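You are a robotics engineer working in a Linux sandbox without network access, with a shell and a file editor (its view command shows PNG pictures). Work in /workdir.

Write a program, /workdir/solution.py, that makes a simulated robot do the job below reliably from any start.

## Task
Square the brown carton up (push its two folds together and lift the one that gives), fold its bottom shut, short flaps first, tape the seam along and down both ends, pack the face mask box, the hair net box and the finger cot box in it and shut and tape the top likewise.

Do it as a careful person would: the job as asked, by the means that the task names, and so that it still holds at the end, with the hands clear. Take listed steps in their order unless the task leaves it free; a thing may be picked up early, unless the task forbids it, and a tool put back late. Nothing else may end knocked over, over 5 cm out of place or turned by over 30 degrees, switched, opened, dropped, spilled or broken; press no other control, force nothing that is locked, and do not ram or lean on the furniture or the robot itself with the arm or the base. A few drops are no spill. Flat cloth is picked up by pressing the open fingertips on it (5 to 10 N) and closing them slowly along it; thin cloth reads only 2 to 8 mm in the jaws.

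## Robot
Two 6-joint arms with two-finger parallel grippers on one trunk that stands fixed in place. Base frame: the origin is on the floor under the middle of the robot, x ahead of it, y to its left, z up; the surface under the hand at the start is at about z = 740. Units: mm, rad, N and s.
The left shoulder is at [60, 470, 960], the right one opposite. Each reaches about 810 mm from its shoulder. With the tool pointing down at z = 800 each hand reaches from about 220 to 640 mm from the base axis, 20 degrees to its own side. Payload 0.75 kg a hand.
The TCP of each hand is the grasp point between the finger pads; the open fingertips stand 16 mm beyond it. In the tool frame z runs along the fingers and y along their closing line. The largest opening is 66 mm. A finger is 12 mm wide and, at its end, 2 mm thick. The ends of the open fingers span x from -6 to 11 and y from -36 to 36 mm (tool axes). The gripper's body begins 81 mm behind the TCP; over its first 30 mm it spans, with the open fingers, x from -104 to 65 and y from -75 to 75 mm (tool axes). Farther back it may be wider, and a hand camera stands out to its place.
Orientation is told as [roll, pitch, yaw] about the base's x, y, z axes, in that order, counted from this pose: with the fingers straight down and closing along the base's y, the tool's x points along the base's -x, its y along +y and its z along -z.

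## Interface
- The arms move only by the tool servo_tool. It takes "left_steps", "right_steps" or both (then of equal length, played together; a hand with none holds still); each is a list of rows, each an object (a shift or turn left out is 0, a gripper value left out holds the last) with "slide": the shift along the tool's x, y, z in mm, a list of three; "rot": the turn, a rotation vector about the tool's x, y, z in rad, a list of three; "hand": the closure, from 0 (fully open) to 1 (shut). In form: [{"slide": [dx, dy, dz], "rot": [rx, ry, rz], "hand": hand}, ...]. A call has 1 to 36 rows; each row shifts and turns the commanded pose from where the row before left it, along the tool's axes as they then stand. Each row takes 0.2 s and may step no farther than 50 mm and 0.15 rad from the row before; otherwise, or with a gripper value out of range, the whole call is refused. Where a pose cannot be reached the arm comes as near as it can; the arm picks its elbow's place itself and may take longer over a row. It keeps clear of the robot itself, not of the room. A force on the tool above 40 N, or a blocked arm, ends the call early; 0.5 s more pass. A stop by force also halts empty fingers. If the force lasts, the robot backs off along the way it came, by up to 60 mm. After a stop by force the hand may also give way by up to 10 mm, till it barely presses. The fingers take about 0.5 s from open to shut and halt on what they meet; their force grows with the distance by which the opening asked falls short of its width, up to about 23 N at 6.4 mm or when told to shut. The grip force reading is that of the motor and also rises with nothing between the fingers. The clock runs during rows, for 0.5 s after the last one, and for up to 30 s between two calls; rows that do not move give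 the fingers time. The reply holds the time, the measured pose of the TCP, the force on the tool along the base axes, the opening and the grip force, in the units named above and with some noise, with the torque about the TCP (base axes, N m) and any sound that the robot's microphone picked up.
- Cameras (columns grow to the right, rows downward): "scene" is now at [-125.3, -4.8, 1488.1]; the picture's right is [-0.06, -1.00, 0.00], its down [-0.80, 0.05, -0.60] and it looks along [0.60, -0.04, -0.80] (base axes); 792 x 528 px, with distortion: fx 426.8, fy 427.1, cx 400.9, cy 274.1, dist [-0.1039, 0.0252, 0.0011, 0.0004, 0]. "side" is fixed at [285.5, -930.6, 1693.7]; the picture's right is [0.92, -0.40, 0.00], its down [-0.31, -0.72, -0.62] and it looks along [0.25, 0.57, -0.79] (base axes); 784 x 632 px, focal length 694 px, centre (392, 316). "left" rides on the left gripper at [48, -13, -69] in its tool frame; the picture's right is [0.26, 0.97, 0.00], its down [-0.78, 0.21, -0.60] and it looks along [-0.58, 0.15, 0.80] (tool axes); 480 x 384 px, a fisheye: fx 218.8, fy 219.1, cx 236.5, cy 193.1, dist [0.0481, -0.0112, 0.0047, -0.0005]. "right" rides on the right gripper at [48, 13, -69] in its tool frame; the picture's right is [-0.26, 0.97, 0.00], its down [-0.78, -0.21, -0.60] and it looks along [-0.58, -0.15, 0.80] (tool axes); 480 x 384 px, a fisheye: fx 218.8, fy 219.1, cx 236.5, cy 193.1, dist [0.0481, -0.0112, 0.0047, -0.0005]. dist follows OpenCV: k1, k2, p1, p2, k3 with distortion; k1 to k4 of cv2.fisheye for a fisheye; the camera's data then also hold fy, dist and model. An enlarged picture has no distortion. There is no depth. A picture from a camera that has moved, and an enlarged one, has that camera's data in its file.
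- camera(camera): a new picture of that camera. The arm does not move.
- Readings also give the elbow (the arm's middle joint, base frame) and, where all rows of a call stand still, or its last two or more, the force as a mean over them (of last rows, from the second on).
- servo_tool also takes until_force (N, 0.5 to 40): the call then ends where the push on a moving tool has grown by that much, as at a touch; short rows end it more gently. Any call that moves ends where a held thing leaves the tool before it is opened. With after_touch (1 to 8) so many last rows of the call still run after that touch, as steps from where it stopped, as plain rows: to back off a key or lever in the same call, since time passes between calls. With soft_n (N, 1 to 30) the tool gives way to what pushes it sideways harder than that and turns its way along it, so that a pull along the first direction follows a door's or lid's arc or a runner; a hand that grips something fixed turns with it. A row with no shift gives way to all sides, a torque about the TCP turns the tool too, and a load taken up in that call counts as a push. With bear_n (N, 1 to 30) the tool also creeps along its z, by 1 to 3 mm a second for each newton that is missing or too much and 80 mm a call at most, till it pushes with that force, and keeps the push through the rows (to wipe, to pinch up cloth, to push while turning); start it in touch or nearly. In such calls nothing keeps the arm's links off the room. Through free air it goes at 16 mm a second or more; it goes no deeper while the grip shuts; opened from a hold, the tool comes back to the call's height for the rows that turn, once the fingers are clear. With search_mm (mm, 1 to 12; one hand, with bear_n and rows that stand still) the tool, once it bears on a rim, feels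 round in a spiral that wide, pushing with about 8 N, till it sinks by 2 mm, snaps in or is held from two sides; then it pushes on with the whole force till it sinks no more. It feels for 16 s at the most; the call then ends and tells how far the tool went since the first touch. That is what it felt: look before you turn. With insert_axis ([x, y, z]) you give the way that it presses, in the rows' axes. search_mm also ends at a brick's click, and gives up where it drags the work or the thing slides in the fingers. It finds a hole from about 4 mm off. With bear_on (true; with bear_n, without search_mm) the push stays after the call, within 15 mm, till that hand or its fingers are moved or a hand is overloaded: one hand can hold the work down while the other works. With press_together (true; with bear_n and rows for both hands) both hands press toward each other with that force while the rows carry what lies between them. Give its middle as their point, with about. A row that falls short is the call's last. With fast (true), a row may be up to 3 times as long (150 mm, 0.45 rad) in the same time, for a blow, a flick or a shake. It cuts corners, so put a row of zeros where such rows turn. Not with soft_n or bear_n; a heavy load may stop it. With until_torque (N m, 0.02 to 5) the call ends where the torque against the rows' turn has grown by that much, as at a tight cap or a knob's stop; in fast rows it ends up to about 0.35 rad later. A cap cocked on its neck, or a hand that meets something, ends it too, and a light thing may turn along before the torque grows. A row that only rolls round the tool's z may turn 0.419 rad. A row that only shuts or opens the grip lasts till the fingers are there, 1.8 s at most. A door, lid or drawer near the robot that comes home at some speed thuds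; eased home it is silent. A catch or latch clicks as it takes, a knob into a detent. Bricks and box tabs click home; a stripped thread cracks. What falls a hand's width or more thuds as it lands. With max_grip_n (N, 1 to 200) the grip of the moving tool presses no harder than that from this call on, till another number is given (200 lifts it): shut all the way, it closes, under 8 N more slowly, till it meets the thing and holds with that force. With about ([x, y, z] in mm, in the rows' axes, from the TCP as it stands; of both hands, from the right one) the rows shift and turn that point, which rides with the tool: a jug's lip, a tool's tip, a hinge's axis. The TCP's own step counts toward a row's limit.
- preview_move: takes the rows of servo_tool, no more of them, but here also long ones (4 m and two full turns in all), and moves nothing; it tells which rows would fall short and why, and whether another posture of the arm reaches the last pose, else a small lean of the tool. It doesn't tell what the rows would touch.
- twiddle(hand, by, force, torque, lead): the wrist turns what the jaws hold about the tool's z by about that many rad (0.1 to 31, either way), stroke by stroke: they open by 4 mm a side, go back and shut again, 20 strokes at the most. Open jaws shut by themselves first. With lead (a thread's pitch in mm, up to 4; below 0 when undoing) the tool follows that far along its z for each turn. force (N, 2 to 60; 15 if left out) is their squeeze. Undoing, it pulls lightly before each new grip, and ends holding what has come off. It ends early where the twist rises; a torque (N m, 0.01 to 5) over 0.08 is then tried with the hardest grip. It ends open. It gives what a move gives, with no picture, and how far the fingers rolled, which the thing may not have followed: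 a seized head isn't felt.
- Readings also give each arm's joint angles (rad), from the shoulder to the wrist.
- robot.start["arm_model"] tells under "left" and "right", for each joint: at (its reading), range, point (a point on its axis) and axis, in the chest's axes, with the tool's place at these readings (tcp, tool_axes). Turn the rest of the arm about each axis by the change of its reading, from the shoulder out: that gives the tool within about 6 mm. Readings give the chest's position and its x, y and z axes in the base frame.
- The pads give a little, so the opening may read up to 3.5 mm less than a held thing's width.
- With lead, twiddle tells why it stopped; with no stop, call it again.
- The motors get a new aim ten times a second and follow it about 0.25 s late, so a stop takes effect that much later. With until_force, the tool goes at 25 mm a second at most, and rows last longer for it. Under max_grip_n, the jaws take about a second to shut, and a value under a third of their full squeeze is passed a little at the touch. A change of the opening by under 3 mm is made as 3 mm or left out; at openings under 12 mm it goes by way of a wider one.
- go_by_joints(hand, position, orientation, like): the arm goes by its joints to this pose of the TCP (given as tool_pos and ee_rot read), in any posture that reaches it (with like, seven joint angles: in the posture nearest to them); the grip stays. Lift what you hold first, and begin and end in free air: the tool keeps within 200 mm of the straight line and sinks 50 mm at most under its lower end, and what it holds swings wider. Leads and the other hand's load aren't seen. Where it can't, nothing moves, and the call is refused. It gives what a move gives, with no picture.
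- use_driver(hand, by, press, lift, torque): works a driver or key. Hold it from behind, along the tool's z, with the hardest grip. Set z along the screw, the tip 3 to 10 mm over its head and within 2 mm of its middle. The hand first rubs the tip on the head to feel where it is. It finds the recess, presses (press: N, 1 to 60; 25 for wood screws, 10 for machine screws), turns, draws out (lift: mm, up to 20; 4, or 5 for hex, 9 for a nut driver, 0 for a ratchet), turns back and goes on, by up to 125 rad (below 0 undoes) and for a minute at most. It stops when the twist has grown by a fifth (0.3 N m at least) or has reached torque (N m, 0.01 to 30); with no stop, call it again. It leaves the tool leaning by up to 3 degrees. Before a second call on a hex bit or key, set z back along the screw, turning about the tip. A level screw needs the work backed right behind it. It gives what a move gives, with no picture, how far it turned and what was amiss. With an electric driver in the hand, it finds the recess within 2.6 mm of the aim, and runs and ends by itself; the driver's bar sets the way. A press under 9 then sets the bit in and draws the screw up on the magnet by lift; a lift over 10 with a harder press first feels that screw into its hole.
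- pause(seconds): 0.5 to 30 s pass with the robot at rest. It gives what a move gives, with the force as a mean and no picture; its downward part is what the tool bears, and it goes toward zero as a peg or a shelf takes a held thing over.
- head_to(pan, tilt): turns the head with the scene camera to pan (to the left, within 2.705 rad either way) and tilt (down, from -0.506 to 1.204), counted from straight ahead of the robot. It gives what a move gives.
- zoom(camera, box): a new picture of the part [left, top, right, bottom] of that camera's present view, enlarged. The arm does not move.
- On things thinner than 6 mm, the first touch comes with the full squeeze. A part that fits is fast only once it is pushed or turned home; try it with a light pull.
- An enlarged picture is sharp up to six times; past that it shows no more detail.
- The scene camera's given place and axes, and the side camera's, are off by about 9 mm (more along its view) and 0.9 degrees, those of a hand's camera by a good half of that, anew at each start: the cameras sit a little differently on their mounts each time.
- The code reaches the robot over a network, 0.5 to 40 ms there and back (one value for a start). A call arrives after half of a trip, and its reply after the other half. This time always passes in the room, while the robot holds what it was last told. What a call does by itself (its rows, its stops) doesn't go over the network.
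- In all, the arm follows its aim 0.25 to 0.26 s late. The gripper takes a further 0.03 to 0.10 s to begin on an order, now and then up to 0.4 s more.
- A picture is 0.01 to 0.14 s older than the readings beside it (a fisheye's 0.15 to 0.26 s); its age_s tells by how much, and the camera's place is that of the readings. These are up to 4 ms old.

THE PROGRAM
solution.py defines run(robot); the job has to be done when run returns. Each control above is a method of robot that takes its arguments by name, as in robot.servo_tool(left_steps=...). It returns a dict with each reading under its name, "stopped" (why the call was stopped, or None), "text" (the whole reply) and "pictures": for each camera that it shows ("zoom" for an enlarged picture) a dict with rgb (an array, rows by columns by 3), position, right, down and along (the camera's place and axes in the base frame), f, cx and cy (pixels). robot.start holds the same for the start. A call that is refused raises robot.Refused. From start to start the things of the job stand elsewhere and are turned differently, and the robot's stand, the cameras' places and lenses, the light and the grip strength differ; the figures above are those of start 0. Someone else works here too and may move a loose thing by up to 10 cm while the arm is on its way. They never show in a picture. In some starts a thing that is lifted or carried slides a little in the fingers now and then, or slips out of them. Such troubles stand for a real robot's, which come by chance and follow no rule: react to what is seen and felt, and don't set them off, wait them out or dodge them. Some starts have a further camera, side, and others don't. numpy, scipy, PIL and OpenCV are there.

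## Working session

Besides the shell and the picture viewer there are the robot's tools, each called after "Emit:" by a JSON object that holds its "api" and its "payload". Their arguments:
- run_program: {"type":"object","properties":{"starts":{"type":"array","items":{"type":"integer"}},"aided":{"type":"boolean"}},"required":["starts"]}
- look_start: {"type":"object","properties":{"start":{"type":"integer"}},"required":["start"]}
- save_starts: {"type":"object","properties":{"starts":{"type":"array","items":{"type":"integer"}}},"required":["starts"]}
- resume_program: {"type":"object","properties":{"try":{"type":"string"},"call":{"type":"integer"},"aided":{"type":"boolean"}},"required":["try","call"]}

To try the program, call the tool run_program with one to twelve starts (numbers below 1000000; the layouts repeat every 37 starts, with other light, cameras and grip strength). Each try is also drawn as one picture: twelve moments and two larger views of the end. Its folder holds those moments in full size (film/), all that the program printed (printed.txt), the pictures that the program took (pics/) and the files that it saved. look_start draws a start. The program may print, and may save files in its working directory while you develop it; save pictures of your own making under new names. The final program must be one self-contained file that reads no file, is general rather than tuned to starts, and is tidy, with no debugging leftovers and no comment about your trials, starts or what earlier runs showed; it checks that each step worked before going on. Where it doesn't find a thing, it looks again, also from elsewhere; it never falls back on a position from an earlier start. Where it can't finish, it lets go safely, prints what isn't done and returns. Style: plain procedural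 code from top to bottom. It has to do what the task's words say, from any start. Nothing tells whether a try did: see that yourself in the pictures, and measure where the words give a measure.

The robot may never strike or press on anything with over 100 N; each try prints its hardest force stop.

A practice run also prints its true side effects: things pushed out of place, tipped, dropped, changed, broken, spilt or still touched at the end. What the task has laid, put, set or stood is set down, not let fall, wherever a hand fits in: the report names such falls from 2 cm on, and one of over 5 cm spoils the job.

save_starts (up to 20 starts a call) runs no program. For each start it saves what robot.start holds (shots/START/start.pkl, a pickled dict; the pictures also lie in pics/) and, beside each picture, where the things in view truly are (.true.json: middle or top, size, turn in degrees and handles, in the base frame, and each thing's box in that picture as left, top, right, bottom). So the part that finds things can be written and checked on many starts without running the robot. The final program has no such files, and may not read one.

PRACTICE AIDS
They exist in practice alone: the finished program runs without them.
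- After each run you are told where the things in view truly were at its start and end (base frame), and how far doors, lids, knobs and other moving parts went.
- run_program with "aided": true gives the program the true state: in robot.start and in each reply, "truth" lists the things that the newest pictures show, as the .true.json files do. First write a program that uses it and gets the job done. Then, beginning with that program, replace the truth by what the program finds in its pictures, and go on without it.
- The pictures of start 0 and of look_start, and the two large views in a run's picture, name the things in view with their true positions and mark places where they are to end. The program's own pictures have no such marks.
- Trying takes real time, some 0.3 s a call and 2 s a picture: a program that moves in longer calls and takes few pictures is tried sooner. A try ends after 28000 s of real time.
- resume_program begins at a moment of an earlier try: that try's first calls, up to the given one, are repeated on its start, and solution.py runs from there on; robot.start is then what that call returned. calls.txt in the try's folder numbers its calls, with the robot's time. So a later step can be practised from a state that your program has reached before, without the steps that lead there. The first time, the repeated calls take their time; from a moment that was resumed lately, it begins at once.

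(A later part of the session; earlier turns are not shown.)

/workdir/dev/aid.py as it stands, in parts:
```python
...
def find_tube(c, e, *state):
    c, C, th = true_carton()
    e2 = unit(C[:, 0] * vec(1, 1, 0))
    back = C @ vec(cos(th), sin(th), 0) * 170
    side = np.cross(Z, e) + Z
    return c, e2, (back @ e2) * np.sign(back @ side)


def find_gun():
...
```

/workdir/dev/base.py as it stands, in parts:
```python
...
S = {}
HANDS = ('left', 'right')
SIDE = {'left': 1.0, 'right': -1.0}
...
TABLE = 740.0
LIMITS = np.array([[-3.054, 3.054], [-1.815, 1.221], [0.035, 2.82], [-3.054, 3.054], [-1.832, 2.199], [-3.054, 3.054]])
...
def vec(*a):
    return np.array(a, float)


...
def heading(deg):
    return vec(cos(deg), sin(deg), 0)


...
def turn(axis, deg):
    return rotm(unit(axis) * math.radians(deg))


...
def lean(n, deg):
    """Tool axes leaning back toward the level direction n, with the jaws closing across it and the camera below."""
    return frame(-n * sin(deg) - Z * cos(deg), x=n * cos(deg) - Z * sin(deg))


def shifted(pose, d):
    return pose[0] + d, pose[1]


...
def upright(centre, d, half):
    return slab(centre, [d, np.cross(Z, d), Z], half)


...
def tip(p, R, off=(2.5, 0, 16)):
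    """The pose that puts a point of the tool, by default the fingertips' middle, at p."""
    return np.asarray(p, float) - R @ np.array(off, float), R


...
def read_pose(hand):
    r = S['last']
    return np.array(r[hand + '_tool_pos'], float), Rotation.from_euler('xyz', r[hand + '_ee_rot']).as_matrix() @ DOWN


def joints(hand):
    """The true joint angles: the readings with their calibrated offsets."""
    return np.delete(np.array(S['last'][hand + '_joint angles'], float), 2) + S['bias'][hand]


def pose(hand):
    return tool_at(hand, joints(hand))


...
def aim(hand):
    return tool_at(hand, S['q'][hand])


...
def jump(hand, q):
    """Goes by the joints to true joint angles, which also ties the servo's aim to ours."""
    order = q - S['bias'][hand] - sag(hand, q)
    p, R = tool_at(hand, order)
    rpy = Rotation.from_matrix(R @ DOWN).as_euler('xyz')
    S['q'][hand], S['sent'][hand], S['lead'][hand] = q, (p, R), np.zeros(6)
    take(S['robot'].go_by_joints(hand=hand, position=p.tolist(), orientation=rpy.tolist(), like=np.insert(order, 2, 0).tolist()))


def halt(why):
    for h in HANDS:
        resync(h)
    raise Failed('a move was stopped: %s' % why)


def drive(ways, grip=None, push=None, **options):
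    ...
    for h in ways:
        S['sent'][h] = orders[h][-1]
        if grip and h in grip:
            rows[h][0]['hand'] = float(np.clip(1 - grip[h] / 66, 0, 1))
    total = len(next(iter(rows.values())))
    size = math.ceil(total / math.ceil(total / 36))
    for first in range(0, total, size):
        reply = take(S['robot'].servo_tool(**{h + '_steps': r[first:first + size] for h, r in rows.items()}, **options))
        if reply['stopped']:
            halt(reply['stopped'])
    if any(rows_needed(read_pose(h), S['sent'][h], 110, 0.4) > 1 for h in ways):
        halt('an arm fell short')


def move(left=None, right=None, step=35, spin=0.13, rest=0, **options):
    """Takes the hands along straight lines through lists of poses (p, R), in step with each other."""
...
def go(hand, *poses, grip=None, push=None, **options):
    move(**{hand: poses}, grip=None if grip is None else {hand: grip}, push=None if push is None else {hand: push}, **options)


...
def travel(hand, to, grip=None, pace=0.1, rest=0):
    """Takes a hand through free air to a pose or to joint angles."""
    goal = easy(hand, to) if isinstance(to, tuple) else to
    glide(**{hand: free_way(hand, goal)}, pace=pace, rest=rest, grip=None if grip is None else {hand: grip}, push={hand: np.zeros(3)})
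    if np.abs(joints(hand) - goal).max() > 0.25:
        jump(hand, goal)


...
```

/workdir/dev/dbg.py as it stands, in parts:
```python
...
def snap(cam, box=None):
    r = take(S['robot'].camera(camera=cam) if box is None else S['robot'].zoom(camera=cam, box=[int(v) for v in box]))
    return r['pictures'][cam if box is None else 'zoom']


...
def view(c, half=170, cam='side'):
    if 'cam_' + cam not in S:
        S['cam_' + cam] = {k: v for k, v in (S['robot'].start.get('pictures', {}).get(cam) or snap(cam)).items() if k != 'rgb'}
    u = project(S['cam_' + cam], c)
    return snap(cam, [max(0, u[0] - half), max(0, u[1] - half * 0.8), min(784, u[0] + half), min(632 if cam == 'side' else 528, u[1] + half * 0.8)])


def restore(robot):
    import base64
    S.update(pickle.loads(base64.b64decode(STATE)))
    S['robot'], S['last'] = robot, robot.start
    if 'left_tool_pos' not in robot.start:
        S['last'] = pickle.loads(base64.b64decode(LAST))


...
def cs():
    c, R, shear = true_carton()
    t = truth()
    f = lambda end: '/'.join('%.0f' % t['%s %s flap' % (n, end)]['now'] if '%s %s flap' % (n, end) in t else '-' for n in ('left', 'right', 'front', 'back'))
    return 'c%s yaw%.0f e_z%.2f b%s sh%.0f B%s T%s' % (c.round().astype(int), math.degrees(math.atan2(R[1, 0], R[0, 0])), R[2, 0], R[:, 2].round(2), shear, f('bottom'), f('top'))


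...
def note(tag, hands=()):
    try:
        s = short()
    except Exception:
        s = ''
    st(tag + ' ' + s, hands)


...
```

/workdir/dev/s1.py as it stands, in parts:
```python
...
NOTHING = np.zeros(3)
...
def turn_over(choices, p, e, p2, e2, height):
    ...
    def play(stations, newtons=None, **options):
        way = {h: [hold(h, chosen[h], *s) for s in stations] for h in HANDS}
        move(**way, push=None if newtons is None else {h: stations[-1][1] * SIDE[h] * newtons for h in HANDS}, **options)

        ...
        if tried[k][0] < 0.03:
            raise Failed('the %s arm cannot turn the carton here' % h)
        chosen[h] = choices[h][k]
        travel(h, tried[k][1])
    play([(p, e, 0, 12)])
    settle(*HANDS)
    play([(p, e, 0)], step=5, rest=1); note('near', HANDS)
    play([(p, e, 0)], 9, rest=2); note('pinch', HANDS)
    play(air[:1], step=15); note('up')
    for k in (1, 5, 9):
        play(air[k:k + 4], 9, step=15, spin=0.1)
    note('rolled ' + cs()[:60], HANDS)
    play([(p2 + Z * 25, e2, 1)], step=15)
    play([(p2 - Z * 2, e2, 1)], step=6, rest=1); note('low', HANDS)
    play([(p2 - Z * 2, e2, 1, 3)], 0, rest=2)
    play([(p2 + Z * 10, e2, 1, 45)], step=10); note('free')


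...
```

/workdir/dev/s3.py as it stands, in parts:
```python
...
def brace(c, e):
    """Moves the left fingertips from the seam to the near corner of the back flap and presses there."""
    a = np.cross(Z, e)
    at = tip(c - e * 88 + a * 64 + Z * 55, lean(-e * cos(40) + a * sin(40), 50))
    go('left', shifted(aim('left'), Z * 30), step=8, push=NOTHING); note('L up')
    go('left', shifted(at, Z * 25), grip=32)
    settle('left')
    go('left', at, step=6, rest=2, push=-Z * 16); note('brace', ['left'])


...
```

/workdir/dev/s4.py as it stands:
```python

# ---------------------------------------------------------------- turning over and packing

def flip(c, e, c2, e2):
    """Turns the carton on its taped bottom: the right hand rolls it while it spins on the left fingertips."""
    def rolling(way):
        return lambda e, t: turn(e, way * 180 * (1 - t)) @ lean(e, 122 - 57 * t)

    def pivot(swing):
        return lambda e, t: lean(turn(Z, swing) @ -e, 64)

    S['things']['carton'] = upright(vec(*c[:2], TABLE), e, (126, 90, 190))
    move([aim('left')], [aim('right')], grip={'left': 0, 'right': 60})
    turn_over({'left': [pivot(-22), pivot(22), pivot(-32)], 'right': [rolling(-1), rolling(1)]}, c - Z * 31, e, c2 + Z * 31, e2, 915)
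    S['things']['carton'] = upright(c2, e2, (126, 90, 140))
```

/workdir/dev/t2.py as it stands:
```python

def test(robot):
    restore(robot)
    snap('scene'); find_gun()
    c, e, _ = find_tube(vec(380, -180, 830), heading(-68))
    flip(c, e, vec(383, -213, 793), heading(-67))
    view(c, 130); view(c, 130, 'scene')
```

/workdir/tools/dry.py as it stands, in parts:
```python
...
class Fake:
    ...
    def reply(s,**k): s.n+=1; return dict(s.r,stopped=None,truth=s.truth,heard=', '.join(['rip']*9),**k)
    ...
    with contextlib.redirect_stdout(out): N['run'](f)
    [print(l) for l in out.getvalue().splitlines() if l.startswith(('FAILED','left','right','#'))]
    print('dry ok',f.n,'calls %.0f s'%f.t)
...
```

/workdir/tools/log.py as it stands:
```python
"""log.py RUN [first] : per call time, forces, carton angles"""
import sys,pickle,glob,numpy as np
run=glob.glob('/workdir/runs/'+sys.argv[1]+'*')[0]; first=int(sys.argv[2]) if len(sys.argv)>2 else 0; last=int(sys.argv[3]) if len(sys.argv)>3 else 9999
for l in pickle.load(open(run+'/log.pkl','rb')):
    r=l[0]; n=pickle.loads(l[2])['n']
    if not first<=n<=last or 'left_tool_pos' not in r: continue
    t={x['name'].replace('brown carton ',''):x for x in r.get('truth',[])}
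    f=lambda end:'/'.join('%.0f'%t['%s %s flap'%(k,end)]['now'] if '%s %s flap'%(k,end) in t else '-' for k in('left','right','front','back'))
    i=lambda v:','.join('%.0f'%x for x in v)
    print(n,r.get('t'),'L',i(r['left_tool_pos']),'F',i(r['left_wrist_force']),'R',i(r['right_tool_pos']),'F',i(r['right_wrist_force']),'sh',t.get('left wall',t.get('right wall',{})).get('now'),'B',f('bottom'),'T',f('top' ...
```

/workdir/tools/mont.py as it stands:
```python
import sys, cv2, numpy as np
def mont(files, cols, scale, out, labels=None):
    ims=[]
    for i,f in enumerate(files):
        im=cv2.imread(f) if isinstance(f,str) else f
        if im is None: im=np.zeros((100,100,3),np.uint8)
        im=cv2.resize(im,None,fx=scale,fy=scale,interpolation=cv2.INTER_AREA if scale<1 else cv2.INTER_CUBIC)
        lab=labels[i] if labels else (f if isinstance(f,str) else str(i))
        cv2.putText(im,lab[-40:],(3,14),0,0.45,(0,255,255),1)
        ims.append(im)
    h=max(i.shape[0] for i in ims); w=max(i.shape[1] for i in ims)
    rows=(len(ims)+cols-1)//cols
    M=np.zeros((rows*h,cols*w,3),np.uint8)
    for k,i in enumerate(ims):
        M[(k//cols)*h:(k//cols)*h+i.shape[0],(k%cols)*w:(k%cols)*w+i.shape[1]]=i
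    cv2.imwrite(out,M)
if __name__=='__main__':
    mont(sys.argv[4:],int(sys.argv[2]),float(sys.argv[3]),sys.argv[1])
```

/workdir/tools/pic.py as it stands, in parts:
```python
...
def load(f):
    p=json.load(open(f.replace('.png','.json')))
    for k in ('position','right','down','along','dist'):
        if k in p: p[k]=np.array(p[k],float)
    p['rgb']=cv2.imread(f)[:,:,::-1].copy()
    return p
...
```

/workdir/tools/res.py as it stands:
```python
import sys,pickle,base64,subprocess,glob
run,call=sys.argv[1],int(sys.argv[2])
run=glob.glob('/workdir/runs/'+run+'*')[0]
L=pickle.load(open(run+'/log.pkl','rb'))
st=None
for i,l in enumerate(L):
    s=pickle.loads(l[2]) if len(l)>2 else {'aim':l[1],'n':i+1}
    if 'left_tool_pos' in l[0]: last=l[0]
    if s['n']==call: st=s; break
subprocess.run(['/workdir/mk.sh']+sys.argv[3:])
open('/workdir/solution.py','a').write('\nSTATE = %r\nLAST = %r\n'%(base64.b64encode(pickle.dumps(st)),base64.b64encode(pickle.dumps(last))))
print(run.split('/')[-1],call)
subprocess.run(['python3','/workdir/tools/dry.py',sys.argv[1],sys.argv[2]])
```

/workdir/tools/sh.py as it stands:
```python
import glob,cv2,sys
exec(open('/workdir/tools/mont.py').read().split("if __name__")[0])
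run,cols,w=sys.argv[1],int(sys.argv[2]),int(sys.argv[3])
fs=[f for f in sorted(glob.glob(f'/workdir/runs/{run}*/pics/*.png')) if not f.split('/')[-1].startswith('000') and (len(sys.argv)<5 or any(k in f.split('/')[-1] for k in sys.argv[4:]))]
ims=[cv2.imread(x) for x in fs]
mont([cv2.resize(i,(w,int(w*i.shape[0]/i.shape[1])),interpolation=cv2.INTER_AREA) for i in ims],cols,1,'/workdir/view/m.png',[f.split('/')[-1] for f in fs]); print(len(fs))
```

```bash
cd /workdir; sed -i "s/\[print(l) for l in out.getvalue().splitlines()/[print(l) for l in out.getvalue().replace('['+', '.join(['rip']*9)+']','').splitlines()/" tools/dry.py; python3 tools/res.py 069 167 dev/aid.py dev/s1.py dev/s2.py dev/s3.py dev/s4.py dev/t2.py
```

```text
FAILED the right hand cannot reach [ 226. -564.  856.] [-0.84 -0.47  2.84  0.6   0.56 -1.32] [-0.8404849  -0.46684987  2.84019274  0.60340871  0.56329454 -1.32297098]
dry ok 1 calls 0 s
069_start11 167
```

```bash
cd /workdir; sed -i "s/    snap('scene'); find_gun()/    LIMITS[2, 1] = 3; go('right', shifted(aim('right'), vec(70, 0, 60))); LIMITS[2, 1] = 2.82; snap('scene'); find_gun()/" dev/t2.py; python3 tools/res.py 069 167 dev/aid.py dev/s1.py dev/s2.py dev/s3.py dev/s4.py dev/t2.py
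```

```text
left 0 [0.53 0.4  0.49]
right 0 [ 0.26 -0.88]
dry ok 21 calls 33 s
069_start11 167
```

Emit:
{"api": "resume_program", "payload": {"try": "runs/069_start11", "call": 167, "aided": true}}

```text
start 11: the program ran to its end; ended at 328 s after 17 calls; force stops 1, the hardest at 41 N; side effects: carton front bottom is still touched; picture: runs/070_start11/film.png
truly, at the start (base frame, mm): brown carton middle [353.0, -135.0, 742.0], turned -90.0 degrees; face mask box middle [528.0, 151.0, 765.0], turned -90.0 degrees; brown carton inside top [308.0, -135.0, 828.0], turned -90.0 degrees; hair net box middle [440.0, 151.0, 763.0], turned -90.0 degrees; finger cot box middle [354.0, 151.0, 761.0], turned -90.0 degrees; order tray middle [440.0, 151.0, 745.0], turned -90.0 degrees; brown carton back wall middle [353.0, -305.0, 752.0], turned to 178.0 degrees (shut 90.0, open 0.0); brown carton left wall middle [353.0, -100.0, 749.0], turned to 2.0 degrees (shut 90.0, open 0.0); brown carton back top flap middle [447.0, -305.0, 752.0], turned to 0.0 degrees (shut 90.0, open 0.0); brown carton back bottom flap middle [259.0, -305.0, 752.0], turned to 0.0 degrees (shut 90.0, open 0.0); brown carton right wall middle [353.0, -340.0, 745.0], turned to 2.0 degrees (shut 90.0, open 0.0); brown carton front top flap middle [447.0, -135.0, 742.0], turned to 0.0 degrees (shut 90.0, open 0.0); brown carton front bottom flap middle [259.0, -135.0, 742.0], turned to 0.0 degrees (shut 90.0, open 0.0); brown carton left top flap middle [443.0, -100.0, 749.0], turned to 0.0 degrees (shut 90.0, open 0.0); brown carton left bottom flap middle [263.0, -100.0, 749.0], turned to 0.0 degrees (shut 90.0, open 0.0); brown carton right top flap middle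 [443.0, -340.0, 745.0], turned to -0.0 degrees (shut 90.0, open 0.0)
truly, at the end (base frame, mm): brown carton middle [366.0, -229.0, 876.0], turned -59.0 degrees; face mask box middle [528.0, 151.0, 765.0], turned -90.0 degrees; brown carton inside top [440.0, -184.0, 920.0], turned -59.0 degrees; hair net box middle [440.0, 151.0, 763.0], turned -90.0 degrees; finger cot box middle [354.0, 151.0, 761.0], turned -90.0 degrees; brown carton left wall middle [379.0, -82.0, 875.0], turned to 87.7 degrees (shut 90.0, open 0.0); brown carton right bottom flap middle [484.0, -253.0, 922.0], turned to 90.0 degrees (shut 90.0, open 0.0); brown carton left top flap middle [378.0, -83.0, 785.0], turned to -0.0 degrees (shut 90.0, open 0.0); brown carton left bottom flap middle [400.0, -120.0, 922.0], turned to 90.0 degrees (shut 90.0, open 0.0); brown carton right wall middle [504.0, -291.0, 875.0], turned to 87.7 degrees (shut 90.0, open 0.0); brown carton front bottom flap middle [403.0, -206.0, 926.0], turned to 90.2 degrees (shut 90.0, open 0.0); brown carton back bottom flap middle [481.0, -167.0, 925.0], turned to 90.2 degrees (shut 90.0, open 0.0); brown carton front top flap middle [363.0, -230.0, 783.0], turned to -2.0 degrees (shut 90.0, open 0.0); brown carton right top flap middle [503.0, -292.0, 785.0], turned to -0.3 degrees (shut 90.0, open 0.0); brown carton back wall middle [518.0, -145.0, 874.0], turned to 92.3 degrees (shut 90.0, open 0.0); brown carton back top flap middle [508.0, -150.0, 782.0], turned to 13.2 degrees (shut 90.0, open 0.0)
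truly, parts that move: brown carton back wall turns from 90 (shut) to 0 (open) degrees: 178 at the start, 92.3 to 178 on the way, 92.3 at the end; brown carton left wall turns from 90 (shut) to 0 (open) degrees: 2 at the start, 2 to 87.7 on the way, 87.7 at the end; brown carton back top flap turns from 90 (shut) to 0 (open) degrees: 0 at the start, -0.7 to 18 on the way, 13.2 at the end; brown carton back bottom flap turns from 90 (shut) to 0 (open) degrees: 0 at the start, 0 to 90.3 on the way, 90.2 at the end; brown carton right wall turns from 90 (shut) to 0 (open) degrees: 2 at the start, 2 to 87.7 on the way, 87.7 at the end; brown carton front top flap turns from 90 (shut) to 0 (open) degrees: 0 at the start, -14 to 1.3 on the way, -2 at the end; brown carton front bottom flap turns from 90 (shut) to 0 (open) degrees: 0 at the start, 0 to 90.3 on the way, 90.2 at the end; brown carton left top flap turns from 90 (shut) to 0 (open) degrees: 0 at the start, 0 to 0 on the way, -0 at the end
left 0 [0.53 0.42 0.49]
right 0 [ 0.26 -0.88]
178 near c[379 -210 876] yaw-69 sh88 B90/90/90/90 T0/-0/0/0 | l p[336 -80 851] e[1 1 1] r0.4 F[-2 5 3] w0 | r p[423 -345 866] e[-8 -2 20] r1.4 F[6 -1 -2] w60
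179 pinch c[381 -210 876] yaw-67 sh88 B90/90/90/90 T0/-0/0/0 | l p[336 -80 850] e[2 1 1] r0.3 F[-6 12 3] w0 | r p[422 -344 866] e[-8 0 20] r1.3 F[7 -8 -3] w60
180 up c[380 -213 876] yaw-67 sh88 B90/90/90/90 T-0/0/0/0
183 rolled c[432 -192 876] yaw-59 e_z-0.00 b[0. 0. 1.] sh88 B90/90/90 c[432 -192 876] yaw-59 sh88 B90/90/90/90 T-0/-0/-1/7 | l p[337 -87 920] e[2 -4 1] r0.8 F[3 -3 -2] w0 | r p[422 -327 946] e[-16 14 27] r2.9 F[6 0 -2] w60
STOP 184 stopped in row 5 (right hand): the force on the tool passed its limit at 41 N (the readings are from after the stop); the commanded pose is now the measured one
FAILED a move was stopped: stopped in row 5 (right hand): the force on the tool passed its limit at 41 N (the readings are from after the stop); the commanded pose is now the measured one
```

```bash
cd /workdir; python3 tools/log.py 070 168 184 | cut -c1-80; python3 - <<'E'
import cv2,glob
fs=sorted(glob.glob('runs/070_start11/film/*'))
ims=[cv2.imread(f) for f in fs[6:12]]
exec(open('/workdir/tools/mont.py').read().split("if __name__")[0])
mont([cv2.resize(i[int(i.shape[0]*.25):int(i.shape[0]*.8),int(i.shape[1]*.45):int(i.shape[1]*1)],(480,300)) for i in ims],3,1,'/workdir/view/m.png',[f[-12:] for f in fs[6:12]])
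E
```

```text
168 296.9 L 409,-103,981 F -5,4,-1 R 286,-567,934 F -3,1,-2 sh 87.7 B 90/90/90/9
170 297.9 L 409,-103,978 F 4,-5,1 R 287,-566,935 F -2,2,-1 sh 87.7 B 90/90/90/90
171 303.5 L 305,-49,850 F -2,4,1 R 287,-567,936 F -1,1,-1 sh 87.7 B 90/90/90/90 
172 309.0 L 306,-50,850 F -3,3,2 R 436,-380,874 F -5,-0,1 sh 87.7 B 90/90/90/90 
173 309.8 L 314,-70,850 F -3,4,2 R 428,-358,871 F 6,-2,-2 sh 87.7 B 90/90/90/90 
174 310.7 L 314,-71,849 F -3,5,1 R 431,-356,870 F -5,-1,-0 sh 87.7 B 90/90/90/90
175 311.6 L 314,-71,849 F -4,4,2 R 435,-355,867 F -5,-0,2 sh 87.7 B 90/90/90/90 
176 312.6 L 314,-71,849 F -3,4,3 R 436,-355,866 F -4,0,1 sh 87.7 B 90/90/90/90 T
177 313.5 L 314,-72,849 F -4,5,1 R 435,-355,866 F -4,0,1 sh 87.7 B 90/90/90/90 T
178 314.9 L 318,-81,849 F -2,5,3 R 422,-346,864 F 6,-1,-2 sh 87.7 B 90/90/90/90 
179 316.0 L 319,-82,849 F -6,12,3 R 422,-344,864 F 7,-8,-3 sh 87.7 B 90/90/90/90
180 317.7 L 317,-83,913 F 0,0,-4 R 412,-330,940 F 2,-0,-3 sh 87.7 B 90/90/90/90 
181 320.7 L 320,-84,914 F 2,-0,-2 R 421,-330,955 F -6,-3,20 sh 87.7 B 90/90/90/9
182 323.6 L 319,-86,915 F 2,-1,-3 R 422,-333,957 F -8,-4,18 sh 87.7 B 90/90/90/9
183 326.6 L 319,-89,917 F 3,-3,-2 R 421,-328,944 F 6,0,-2 sh 87.7 B 90/90/90/90 
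184 328.3 L 318,-89,862 F 1,-1,-4 R 433,-319,935 F 2,-1,2 sh 87.7 B 90/90/90/90 
```

View /workdir/view/m.png

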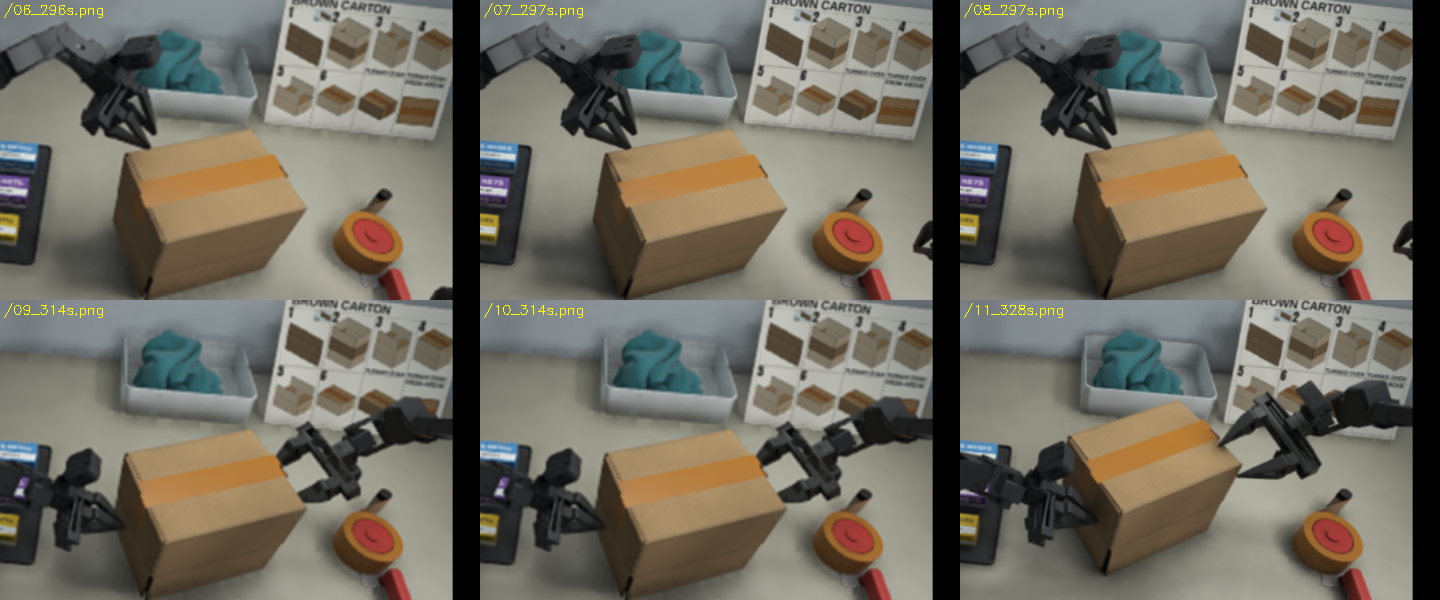

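```bash
cd /workdir; python3 - <<'E'
import pickle,numpy as np
np.set_printoptions(precision=3,suppress=True,linewidth=200)
exec(open('dev/base.py').read())
e=heading(-69); B=np.array([e,np.cross(Z,e),Z])
for l in pickle.load(open('runs/070_start11/log.pkl','rb')):
    r=l[0]; s=pickle.loads(l[2]); n=s['n']
    if 'left_tool_pos' not in r or n>181: continue
    S.update(s); S['last']=r
    print(n,end=' ')
    for h in HANDS:
        p,R=pose(h)
        print(h[0],'tip',(B@(p+R@vec(2.5,0,16)-vec(379,-210,876))).round(),'err',(B@(p-aim(h)[0])).round(),'sent-read',(B@(s['sent'][h][0]-read_pose(h)[0])).round(),end=' | ')
    print()
E
```

```text
168 l tip [-86.  62.  97.] err [ 0. -0.  2.] sent-read [ 1. -1. 16.] | r tip [ 300. -210.   43.] err [-3. -9. 18.] sent-read [  6.  13. -14.] | 
170 l tip [-86.  62.  95.] err [ 1.  0. -1.] sent-read [ 1. -1. 19.] | r tip [ 300. -209.   44.] err [-2. -9. 19.] sent-read [  6.  12. -15.] | 
171 l tip [-160.   -0.  -36.] err [-1.  0.  1.] sent-read [ 6.  0. 12.] | r tip [ 301. -208.   45.] err [-1. -8. 20.] sent-read [  5.  12. -15.] | 
172 l tip [-159.    0.  -36.] err [0. 0. 1.] sent-read [ 5. -0. 12.] | r tip [164.  -6.  -6.] err [ 1. -7. 30.] sent-read [  0.  12. -22.] | 
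173 l tip [-137.    2.  -35.] err [-1.  2.  1.] sent-read [ 6. -1. 12.] | r tip [140.  -6. -10.] err [-0. -7. 26.] sent-read [  0.  10. -17.] | 
174 l tip [-136.   -0.  -35.] err [0. 0. 1.] sent-read [ 6. -2. 11.] | r tip [140.  -2. -11.] err [ 0. -3. 25.] sent-read [  1.  12. -21.] | 
175 l tip [-136.   -0.  -35.] err [0. 0. 1.] sent-read [ 6. -2. 11.] | r tip [140.   1. -13.] err [-0.  0. 23.] sent-read [ -0.  12. -23.] | 
176 l tip [-136.    0.  -36.] err [1. 0. 0.] sent-read [ 6. -2. 11.] | r tip [140.   2. -15.] err [ 0.  1. 21.] sent-read [  0.  10. -23.] | 
177 l tip [-136.    0.  -36.] err [1. 0. 0.] sent-read [ 5. -2. 11.] | r tip [140.   2. -15.] err [ 0.  1. 21.] sent-read [  0.  10. -22.] | 
178 l tip [-125.    1.  -35.] err [-0.  1.  1.] sent-read [ 6. -2. 13.] | r tip [127.  -7. -16.] err [-1. -8. 20.] sent-read [ -1.   9. -16.] | 
179 l tip [-124.    2.  -35.] err [0. 2. 1.] sent-read [10. -4. 20.] | r tip [126.  -7. -16.] err [-3. -8. 20.] sent-read [-18.   7. -16.] | 
180 l tip [-123.   -0.   30.] err [ 2.  0. -3.] sent-read [ 6. -1. 30.] | r tip [109. -12.  60.] err [-19. -12.  26.] sent-read [  2.  14. -14.] | 
181 l tip [-121.    2.   32.] err [ 3.  2. -1.] sent-read [ 5. -4. 28.] | r tip [112.  -2.  81.] err [-15. -10.  45.] sent-read [ -1.  10. -38.] | 
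```

```bash
cd /workdir
python3 - <<'E'
s=open('dev/base.py').read()
s=s.replace("""        if reply['stopped']:
            halt(reply['stopped'])
""","""        if reply['stopped']:
            halt(reply['stopped'])
        S['loose'] = S.get('loose', set()) | {h for h in ways if h + ' hand out of reach' in reply['text']}
""")
s=s.replace("    if np.abs(joints(hand) - goal).max() > 0.25:\n","    if np.abs(joints(hand) - goal).max() > 0.25 or hand in S['loose']:\n")
s=s.replace("    S['q'][hand], S['sent'][hand], S['lead'][hand] = q, (p, R), np.zeros(6)\n","    S['q'][hand], S['sent'][hand], S['lead'][hand], S['loose'] = q, (p, R), np.zeros(6), S.get('loose', set()) - {hand}\n")
open('dev/base.py','w').write(s)
s=open('dev/s1.py').read()
s=s.replace("    play(air[:1], step=15); note('up')\n","""    for dz in (8, 16, 30):
        play([(p + Z * dz, e, 0)], step=5, rest=1); note('up ' + cs()[:44], HANDS)
    view(c_ := p, 130)
    play(air[:1], step=15); note('up')
""")
open('dev/s1.py','w').write(s)
E
sed -i "s/LIMITS\[2, 1\] = 2.82; snap/LIMITS[2, 1] = 2.82; jump('right', S['q']['right']); snap/" dev/t2.py; python3 tools/res.py 069 167 dev/aid.py dev/s1.py dev/s2.py dev/s3.py dev/s4.py dev/t2.py
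```

```text
left 0 [0.53 0.4  0.49]
right 0 [ 0.26 -0.88]
dry ok 26 calls 37 s
069_start11 167
```

Emit:
{"api": "resume_program", "payload": {"try": "runs/069_start11", "call": 167, "aided": true}}

```text
start 11: the program ran to its end; ended at 329 s after 19 calls; force stops 1, the hardest at 50 N; side effects: carton right is still touched; picture: runs/071_start11/film.png
truly, at the start (base frame, mm): brown carton middle [353.0, -135.0, 742.0], turned -90.0 degrees; face mask box middle [528.0, 151.0, 765.0], turned -90.0 degrees; brown carton inside top [308.0, -135.0, 828.0], turned -90.0 degrees; hair net box middle [440.0, 151.0, 763.0], turned -90.0 degrees; finger cot box middle [354.0, 151.0, 761.0], turned -90.0 degrees; order tray middle [440.0, 151.0, 745.0], turned -90.0 degrees; brown carton back wall middle [353.0, -305.0, 752.0], turned to 178.0 degrees (shut 90.0, open 0.0); brown carton left wall middle [353.0, -100.0, 749.0], turned to 2.0 degrees (shut 90.0, open 0.0); brown carton back top flap middle [447.0, -305.0, 752.0], turned to 0.0 degrees (shut 90.0, open 0.0); brown carton back bottom flap middle [259.0, -305.0, 752.0], turned to 0.0 degrees (shut 90.0, open 0.0); brown carton right wall middle [353.0, -340.0, 745.0], turned to 2.0 degrees (shut 90.0, open 0.0); brown carton front top flap middle [447.0, -135.0, 742.0], turned to 0.0 degrees (shut 90.0, open 0.0); brown carton front bottom flap middle [259.0, -135.0, 742.0], turned to 0.0 degrees (shut 90.0, open 0.0); brown carton left top flap middle [443.0, -100.0, 749.0], turned to 0.0 degrees (shut 90.0, open 0.0); brown carton left bottom flap middle [263.0, -100.0, 749.0], turned to 0.0 degrees (shut 90.0, open 0.0); brown carton right top flap middle [443.0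, -340.0, 745.0], turned to -0.0 degrees (shut 90.0, open 0.0)
truly, at the end (base frame, mm): brown carton middle [324.0, -243.0, 876.0], turned -62.0 degrees; face mask box middle [528.0, 151.0, 765.0], turned -90.0 degrees; brown carton inside top [401.0, -203.0, 921.0], turned -62.0 degrees; hair net box middle [440.0, 151.0, 763.0], turned -90.0 degrees; finger cot box middle [354.0, 151.0, 761.0], turned -90.0 degrees; brown carton left wall middle [346.0, -98.0, 876.0], turned to 87.7 degrees (shut 90.0, open 0.0); brown carton right bottom flap middle [441.0, -274.0, 923.0], turned to 89.9 degrees (shut 90.0, open 0.0); brown carton right wall middle [459.0, -313.0, 876.0], turned to 87.7 degrees (shut 90.0, open 0.0); brown carton left bottom flap middle [365.0, -137.0, 923.0], turned to 89.9 degrees (shut 90.0, open 0.0); brown carton left top flap middle [346.0, -98.0, 787.0], turned to 0.0 degrees (shut 90.0, open 0.0); brown carton front bottom flap middle [363.0, -223.0, 927.0], turned to 90.2 degrees (shut 90.0, open 0.0); brown carton back bottom flap middle [443.0, -188.0, 927.0], turned to 90.2 degrees (shut 90.0, open 0.0); brown carton right top flap middle [459.0, -313.0, 787.0], turned to -0.0 degrees (shut 90.0, open 0.0); brown carton back wall middle [481.0, -168.0, 876.0], turned to 92.3 degrees (shut 90.0, open 0.0); brown carton front top flap middle [323.0, -244.0, 783.0], turned to -2.6 degrees (shut 90.0, open 0.0); brown carton back top flap middle [481.0, -168.0, 783.0], turned to 0.6 degrees (shut 90.0, open 0.0)
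truly, parts that move: brown carton back wall turns from 90 (shut) to 0 (open) degrees: 178 at the start, 92.3 to 178 on the way, 92.3 at the end; brown carton left wall turns from 90 (shut) to 0 (open) degrees: 2 at the start, 2 to 87.7 on the way, 87.7 at the end; brown carton back top flap turns from 90 (shut) to 0 (open) degrees: 0 at the start, 0 to 3.2 on the way, 0.6 at the end; brown carton back bottom flap turns from 90 (shut) to 0 (open) degrees: 0 at the start, 0 to 90.2 on the way, 90.2 at the end; brown carton right wall turns from 90 (shut) to 0 (open) degrees: 2 at the start, 2 to 87.7 on the way, 87.7 at the end; brown carton front top flap turns from 90 (shut) to 0 (open) degrees: 0 at the start, -4 to 0.5 on the way, -2.6 at the end; brown carton front bottom flap turns from 90 (shut) to 0 (open) degrees: 0 at the start, 0 to 90.2 on the way, 90.2 at the end; brown carton left top flap turns from 90 (shut) to 0 (open) degrees: 0 at the start, 0 to 0 on the way, 0 at the end
left 0 [0.53 0.42 0.49]
right 0 [ 0.26 -0.88]
176 near c[379 -211 876] yaw-69 sh88 B90/90/90/90 T0/-0/0/0 | l p[336 -79 852] e[2 1 3] r0.3 F[-4 4 2] w0 | r p[431 -344 845] e[0 -1 -1] r0.3 F[6 -2 -2] w60
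177 pinch c[379 -212 876] yaw-67 sh88 B90/90/90/90 T0/-0/0/0 | l p[337 -81 852] e[3 0 3] r0.5 F[-6 12 2] w0 | r p[430 -343 844] e[-1 0 -2] r0.3 F[9 -9 -3] w60
178 up c[378 -211 876] yaw-67 e_z-0.00 b[0. 0. 1. c[378 -211 876] yaw-67 sh88 B90/90/90/90 T0/-0/0/0 | l p[336 -80 852] e[2 0 -6] r0.4 F[0 5 -4] w0 | r p[427 -343 852] e[-4 1 -2] r0.8 F[3 -7 -2] w60
179 up c[378 -211 876] yaw-67 e_z-0.00 b[0. 0. 1. c[378 -211 876] yaw-67 sh88 B90/90/90/90 T0/-0/0/0 | l p[336 -80 859] e[1 0 -6] r0.3 F[0 3 -5] w0 | r p[427 -343 859] e[-4 0 -4] r0.9 F[5 -7 -4] w60
180 up c[379 -212 876] yaw-67 e_z-0.00 b[0. 0. 1. c[379 -212 876] yaw-67 sh88 B90/90/90/90 T0/-0/0/0 | l p[336 -81 874] e[2 0 -5] r0.3 F[0 2 -4] w0 | r p[428 -344 873] e[-2 0 -4] r0.5 F[4 -8 -2] w60
182 up c[378 -211 876] yaw-67 sh88 B90/90/90/90 T0/-0/0/0
185 rolled c[403 -204 876] yaw-62 e_z0.00 b[-0. -0. 1.] sh88 B90/90/ c[403 -204 876] yaw-62 sh88 B90/90/90/90 T0/-0/-4/2 | l p[335 -85 917] e[1 -2 -2] r0.1 F[-1 3 -3] w0 | r p[438 -335 938] e[1 6 19] r2.0 F[6 -5 17] w60
STOP 186 stopped in row 4 (right hand): the force on the tool passed its limit at 50 N (the readings are from after the stop); the commanded pose is now the measured one
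FAILED a move was stopped: stopped in row 4 (right hand): the force on the tool passed its limit at 50 N (the readings are from after the stop); the commanded pose is now the measured one
```

```bash
cd /workdir; python3 tools/sh.py 071 1 800 zoom
```

```text
1
```

View /workdir/view/m.png

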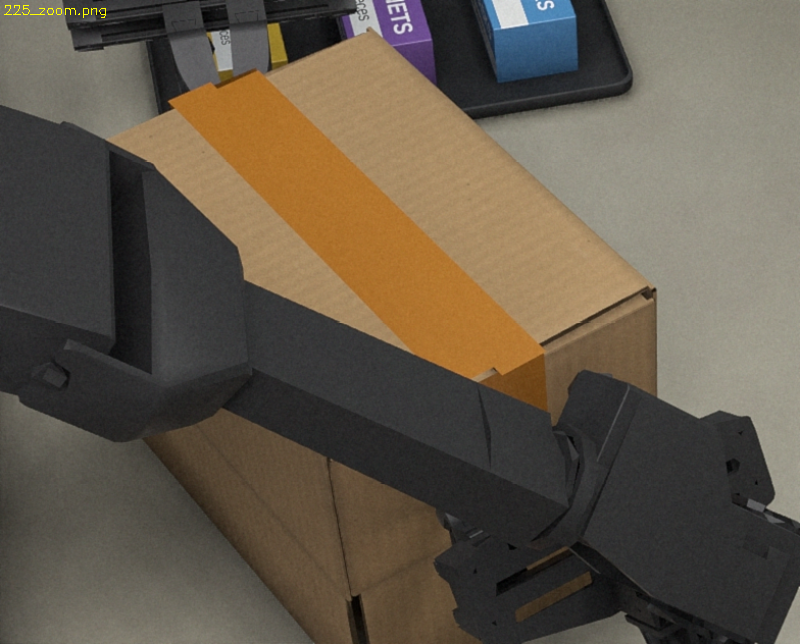

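```bash
cd /workdir; cat > dev/t2.py <<'E'

def test(robot):
    restore(robot)
    LIMITS[2, 1] = 3; go('right', shifted(aim('right'), vec(70, 0, 60))); LIMITS[2, 1] = 2.82; jump('right', S['q']['right']); snap('scene'); find_gun()
    c, e, _ = find_tube(vec(380, -180, 830), heading(-68))
    S['things']['carton'] = upright(vec(*c[:2], TABLE), e, (126, 90, 190))
    def hold(h, g, dz, gap=0):
        d = e * SIDE[h]; R = lean(-d, g[h == 'right'])
        return tip(c + Z * (dz - 15) - d * (123.5 + gap), R, (2.5 + np.clip(R[:, 0] @ d * 30, -6, 6), 0, 16))
    for h in HANDS:
        travel(h, hold(h, (80, 80), 0, 35), grip=60)
    for g, w, n in (((88, 88), 60, 9), ((80, 80), 60, 9), ((65, 65), 60, 9), ((65, 65), 60, 18), ((88, 88), 0, 9)):
        c, e, _ = find_tube(c, e)
        both = lambda *a, **k: move(*[[hold(h, g, *a)] for h in HANDS], **k)
        both(0, 10, grip={'left': w}, rest=2)
        both(0, 0, step=5, rest=2, push={h: e * SIDE[h] * n for h in HANDS})
        both(25, 0, step=5, rest=2); st('%s %d %d %s' % (g, w, n, cs()[:36]))
        both(0, 0, step=5, rest=1)
        both(0, 10, step=5, push={h: NOTHING for h in HANDS})
E
python3 tools/res.py 069 167 dev/aid.py dev/s1.py dev/s2.py dev/s3.py dev/s4.py dev/t2.py
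```

```text
FAILED the right hand cannot reach [ 430. -351.  863.] [-0.18  0.84  1.63 -2.06 -1.81  0.59] [-0.15253559  0.85797118  1.64489778 -2.01239425 -1.83665772  0.56961633]
dry ok 5 calls 13 s
069_start11 167
```

```bash
cd /workdir; sed -i "s/travel(h, hold(h, (80, 80), 0, 35), grip=60)/travel(h, slack(h, [hold(h, (80, 80), 0, 35), hold(h, (88, 88), 0), hold(h, (65, 65), 0)])[1], grip=60)/" dev/t2.py; python3 tools/res.py 069 167 dev/aid.py dev/s1.py dev/s2.py dev/s3.py dev/s4.py dev/t2.py
```

```text
dry ok 30 calls 51 s
069_start11 167
```

Emit:
{"api": "resume_program", "payload": {"try": "runs/069_start11", "call": 167, "aided": true}}

```text
start 11: the program ran to its end; ended at 348 s after 30 calls; force stops 0; side effects: none; picture: runs/072_start11/film.png
truly, at the start (base frame, mm): brown carton middle [353.0, -135.0, 742.0], turned -90.0 degrees; face mask box middle [528.0, 151.0, 765.0], turned -90.0 degrees; brown carton inside top [308.0, -135.0, 828.0], turned -90.0 degrees; hair net box middle [440.0, 151.0, 763.0], turned -90.0 degrees; finger cot box middle [354.0, 151.0, 761.0], turned -90.0 degrees; order tray middle [440.0, 151.0, 745.0], turned -90.0 degrees; brown carton back wall middle [353.0, -305.0, 752.0], turned to 178.0 degrees (shut 90.0, open 0.0); brown carton left wall middle [353.0, -100.0, 749.0], turned to 2.0 degrees (shut 90.0, open 0.0); brown carton back top flap middle [447.0, -305.0, 752.0], turned to 0.0 degrees (shut 90.0, open 0.0); brown carton back bottom flap middle [259.0, -305.0, 752.0], turned to 0.0 degrees (shut 90.0, open 0.0); brown carton right wall middle [353.0, -340.0, 745.0], turned to 2.0 degrees (shut 90.0, open 0.0); brown carton front top flap middle [447.0, -135.0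, 742.0], turned to 0.0 degrees (shut 90.0, open 0.0); brown carton front bottom flap middle [259.0, -135.0, 742.0], turned to 0.0 degrees (shut 90.0, open 0.0); brown carton left top flap middle [443.0, -100.0, 749.0], turned to 0.0 degrees (shut 90.0, open 0.0); brown carton left bottom flap middle [263.0, -100.0, 749.0], turned to 0.0 degrees (shut 90.0, open 0.0); brown carton right top flap middle [443.0, -340.0, 745.0], turned to -0.0 degrees (shut 90.0, open 0.0)
truly, at the end (base frame, mm): brown carton middle [299.0, -246.0, 876.0], turned -60.0 degrees; face mask box middle [528.0, 151.0, 765.0], turned -90.0 degrees; brown carton inside top [375.0, -203.0, 921.0], turned -60.0 degrees; hair net box middle [440.0, 151.0, 763.0], turned -90.0 degrees; finger cot box middle [354.0, 151.0, 761.0], turned -90.0 degrees; brown carton right wall middle [437.0, -311.0, 876.0], turned to 87.7 degrees (shut 90.0, open 0.0); brown carton left wall middle [316.0, -100.0, 876.0], turned to 87.7 degrees (shut 90.0, open 0.0); brown carton left top flap middle [316.0, -100.0, 787.0], turned to -0.0 degrees (shut 90.0, open 0.0); brown carton right top flap middle [437.0, -311.0, 787.0], turned to 0.0 degrees (shut 90.0, open 0.0); brown carton right bottom flap middle [417.0, -273.0, 923.0], turned to 89.9 degrees (shut 90.0, open 0.0); brown carton left bottom flap middle [336.0, -138.0, 923.0], turned to 89.9 degrees (shut 90.0, open 0.0); brown carton back bottom flap middle [416.0, -187.0, 927.0], turned to 90.2 degrees (shut 90.0, open 0.0); brown carton front bottom flap middle [337.0, -225.0, 927.0], turned to 90.2 degrees (shut 90.0, open 0.0); brown carton back wall middle [453.0, -165.0, 876.0], turned to 92.3 degrees (shut 90.0, open 0.0); brown carton back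 top flap middle [453.0, -165.0, 783.0], turned to 0.4 degrees (shut 90.0, open 0.0); brown carton front top flap middle [300.0, -246.0, 783.0], turned to 0.5 degrees (shut 90.0, open 0.0)
truly, parts that move: brown carton back wall turns from 90 (shut) to 0 (open) degrees: 178 at the start, 92.3 to 178 on the way, 92.3 at the end; brown carton left wall turns from 90 (shut) to 0 (open) degrees: 2 at the start, 2 to 87.7 on the way, 87.7 at the end; brown carton back top flap turns from 90 (shut) to 0 (open) degrees: 0 at the start, 0 to 0.4 on the way, 0.4 at the end; brown carton back bottom flap turns from 90 (shut) to 0 (open) degrees: 0 at the start, 0 to 90.2 on the way, 90.2 at the end; brown carton right wall turns from 90 (shut) to 0 (open) degrees: 2 at the start, 2 to 87.7 on the way, 87.7 at the end; brown carton front top flap turns from 90 (shut) to 0 (open) degrees: 0 at the start, 0 to 0.5 on the way, 0.5 at the end; brown carton front bottom flap turns from 90 (shut) to 0 (open) degrees: 0 at the start, 0 to 90.2 on the way, 90.2 at the end; brown carton left top flap turns from 90 (shut) to 0 (open) degrees: 0 at the start, 0 to 0 on the way, -0 at the end
175 (88, 88) 60 9 c[378 -212 896] yaw-67 e_z0.03 b[- | l p[325 -84 884] e[-3 -2 -5] r0.4 F[-1 2 -6] w60 | r p[430 -340 885] e[0 2 -4] r0.4 F[9 -7 -4] w60
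180 (80, 80) 60 9 c[375 -211 896] yaw-65 e_z0.04 b[- | l p[320 -84 880] e[-3 -2 -6] r0.6 F[0 1 -6] w60 | r p[431 -338 883] e[0 2 -3] r0.5 F[8 -7 -4] w60
185 (65, 65) 60 9 c[376 -208 876] yaw-63 e_z-0.00 b[| l p[319 -83 884] e[2 1 -6] r0.4 F[-4 8 -3] w60 | r p[429 -335 886] e[-3 3 -4] r1.1 F[4 -7 -3] w60
190 (65, 65) 60 18 c[378 -208 876] yaw-61 e_z-0.00 b[| l p[315 -84 884] e[2 1 -6] r0.4 F[-8 15 -5] w60 | r p[436 -333 886] e[-3 2 -4] r0.8 F[9 -15 -3] w60
195 (88, 88) 0 9 c[377 -206 895] yaw-60 e_z0.03 b[- | l p[309 -85 884] e[0 0 -5] r0.1 F[-2 0 -6] w0 | r p[446 -327 885] e[0 1 -3] r0.2 F[9 -6 -4] w60
```

```bash
cd /workdir
python3 - <<'E'
s=open('dev/s4.py').read()
s=s.replace("lean(e, 122 - 57 * t)","lean(e, 99 - 18 * t)")
s=s.replace("""    def pivot(swing):
        return lambda e, t: lean(turn(Z, swing) @ -e, 64)

""","")
s=s.replace("[pivot(-22), pivot(22), pivot(-32)]","[lambda e, t: lean(-e, 82)]").replace("Z * 31","Z * 33")
open('dev/s4.py','w').write(s)
s=open('dev/s1.py').read()
s=s.replace("""    for dz in (8, 16, 30):
        play([(p + Z * dz, e, 0)], step=5, rest=1); note('up ' + cs()[:44], HANDS)
    view(c_ := p, 130)
""","")
open('dev/s1.py','w').write(s)
s=open('dev/s3.py').read()
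s=s.replace("a * 64 + Z * 55","a * 58 + Z * 55").replace("push=-Z * 16); note('brace'","push=-Z * 22); note('brace'")
open('dev/s3.py','w').write(s)
E
cat > dev/t2.py <<'E'

def test(robot):
    restore(robot)
    LIMITS[2, 1] = 3; go('right', shifted(aim('right'), vec(70, 0, 60))); LIMITS[2, 1] = 2.82; jump('right', S['q']['right']); snap('scene'); find_gun()
    c, e, _ = find_tube(vec(380, -180, 830), heading(-68))
    flip(c, e, vec(383, -213, 793), heading(-67))
    view(c, 130); view(c, 130, 'scene')
E
python3 tools/res.py 069 167 dev/aid.py dev/s1.py dev/s2.py dev/s3.py dev/s4.py dev/t2.py
```

```text
left 0 [0.43]
right 0 [ 0.25 -0.08]
dry ok 22 calls 35 s
069_start11 167DRY call 173 r bracket table 742
DRY call 175 r bracket table 737
DRY call 176 r bracket table 735
DRY call 177 r bracket table 739
```

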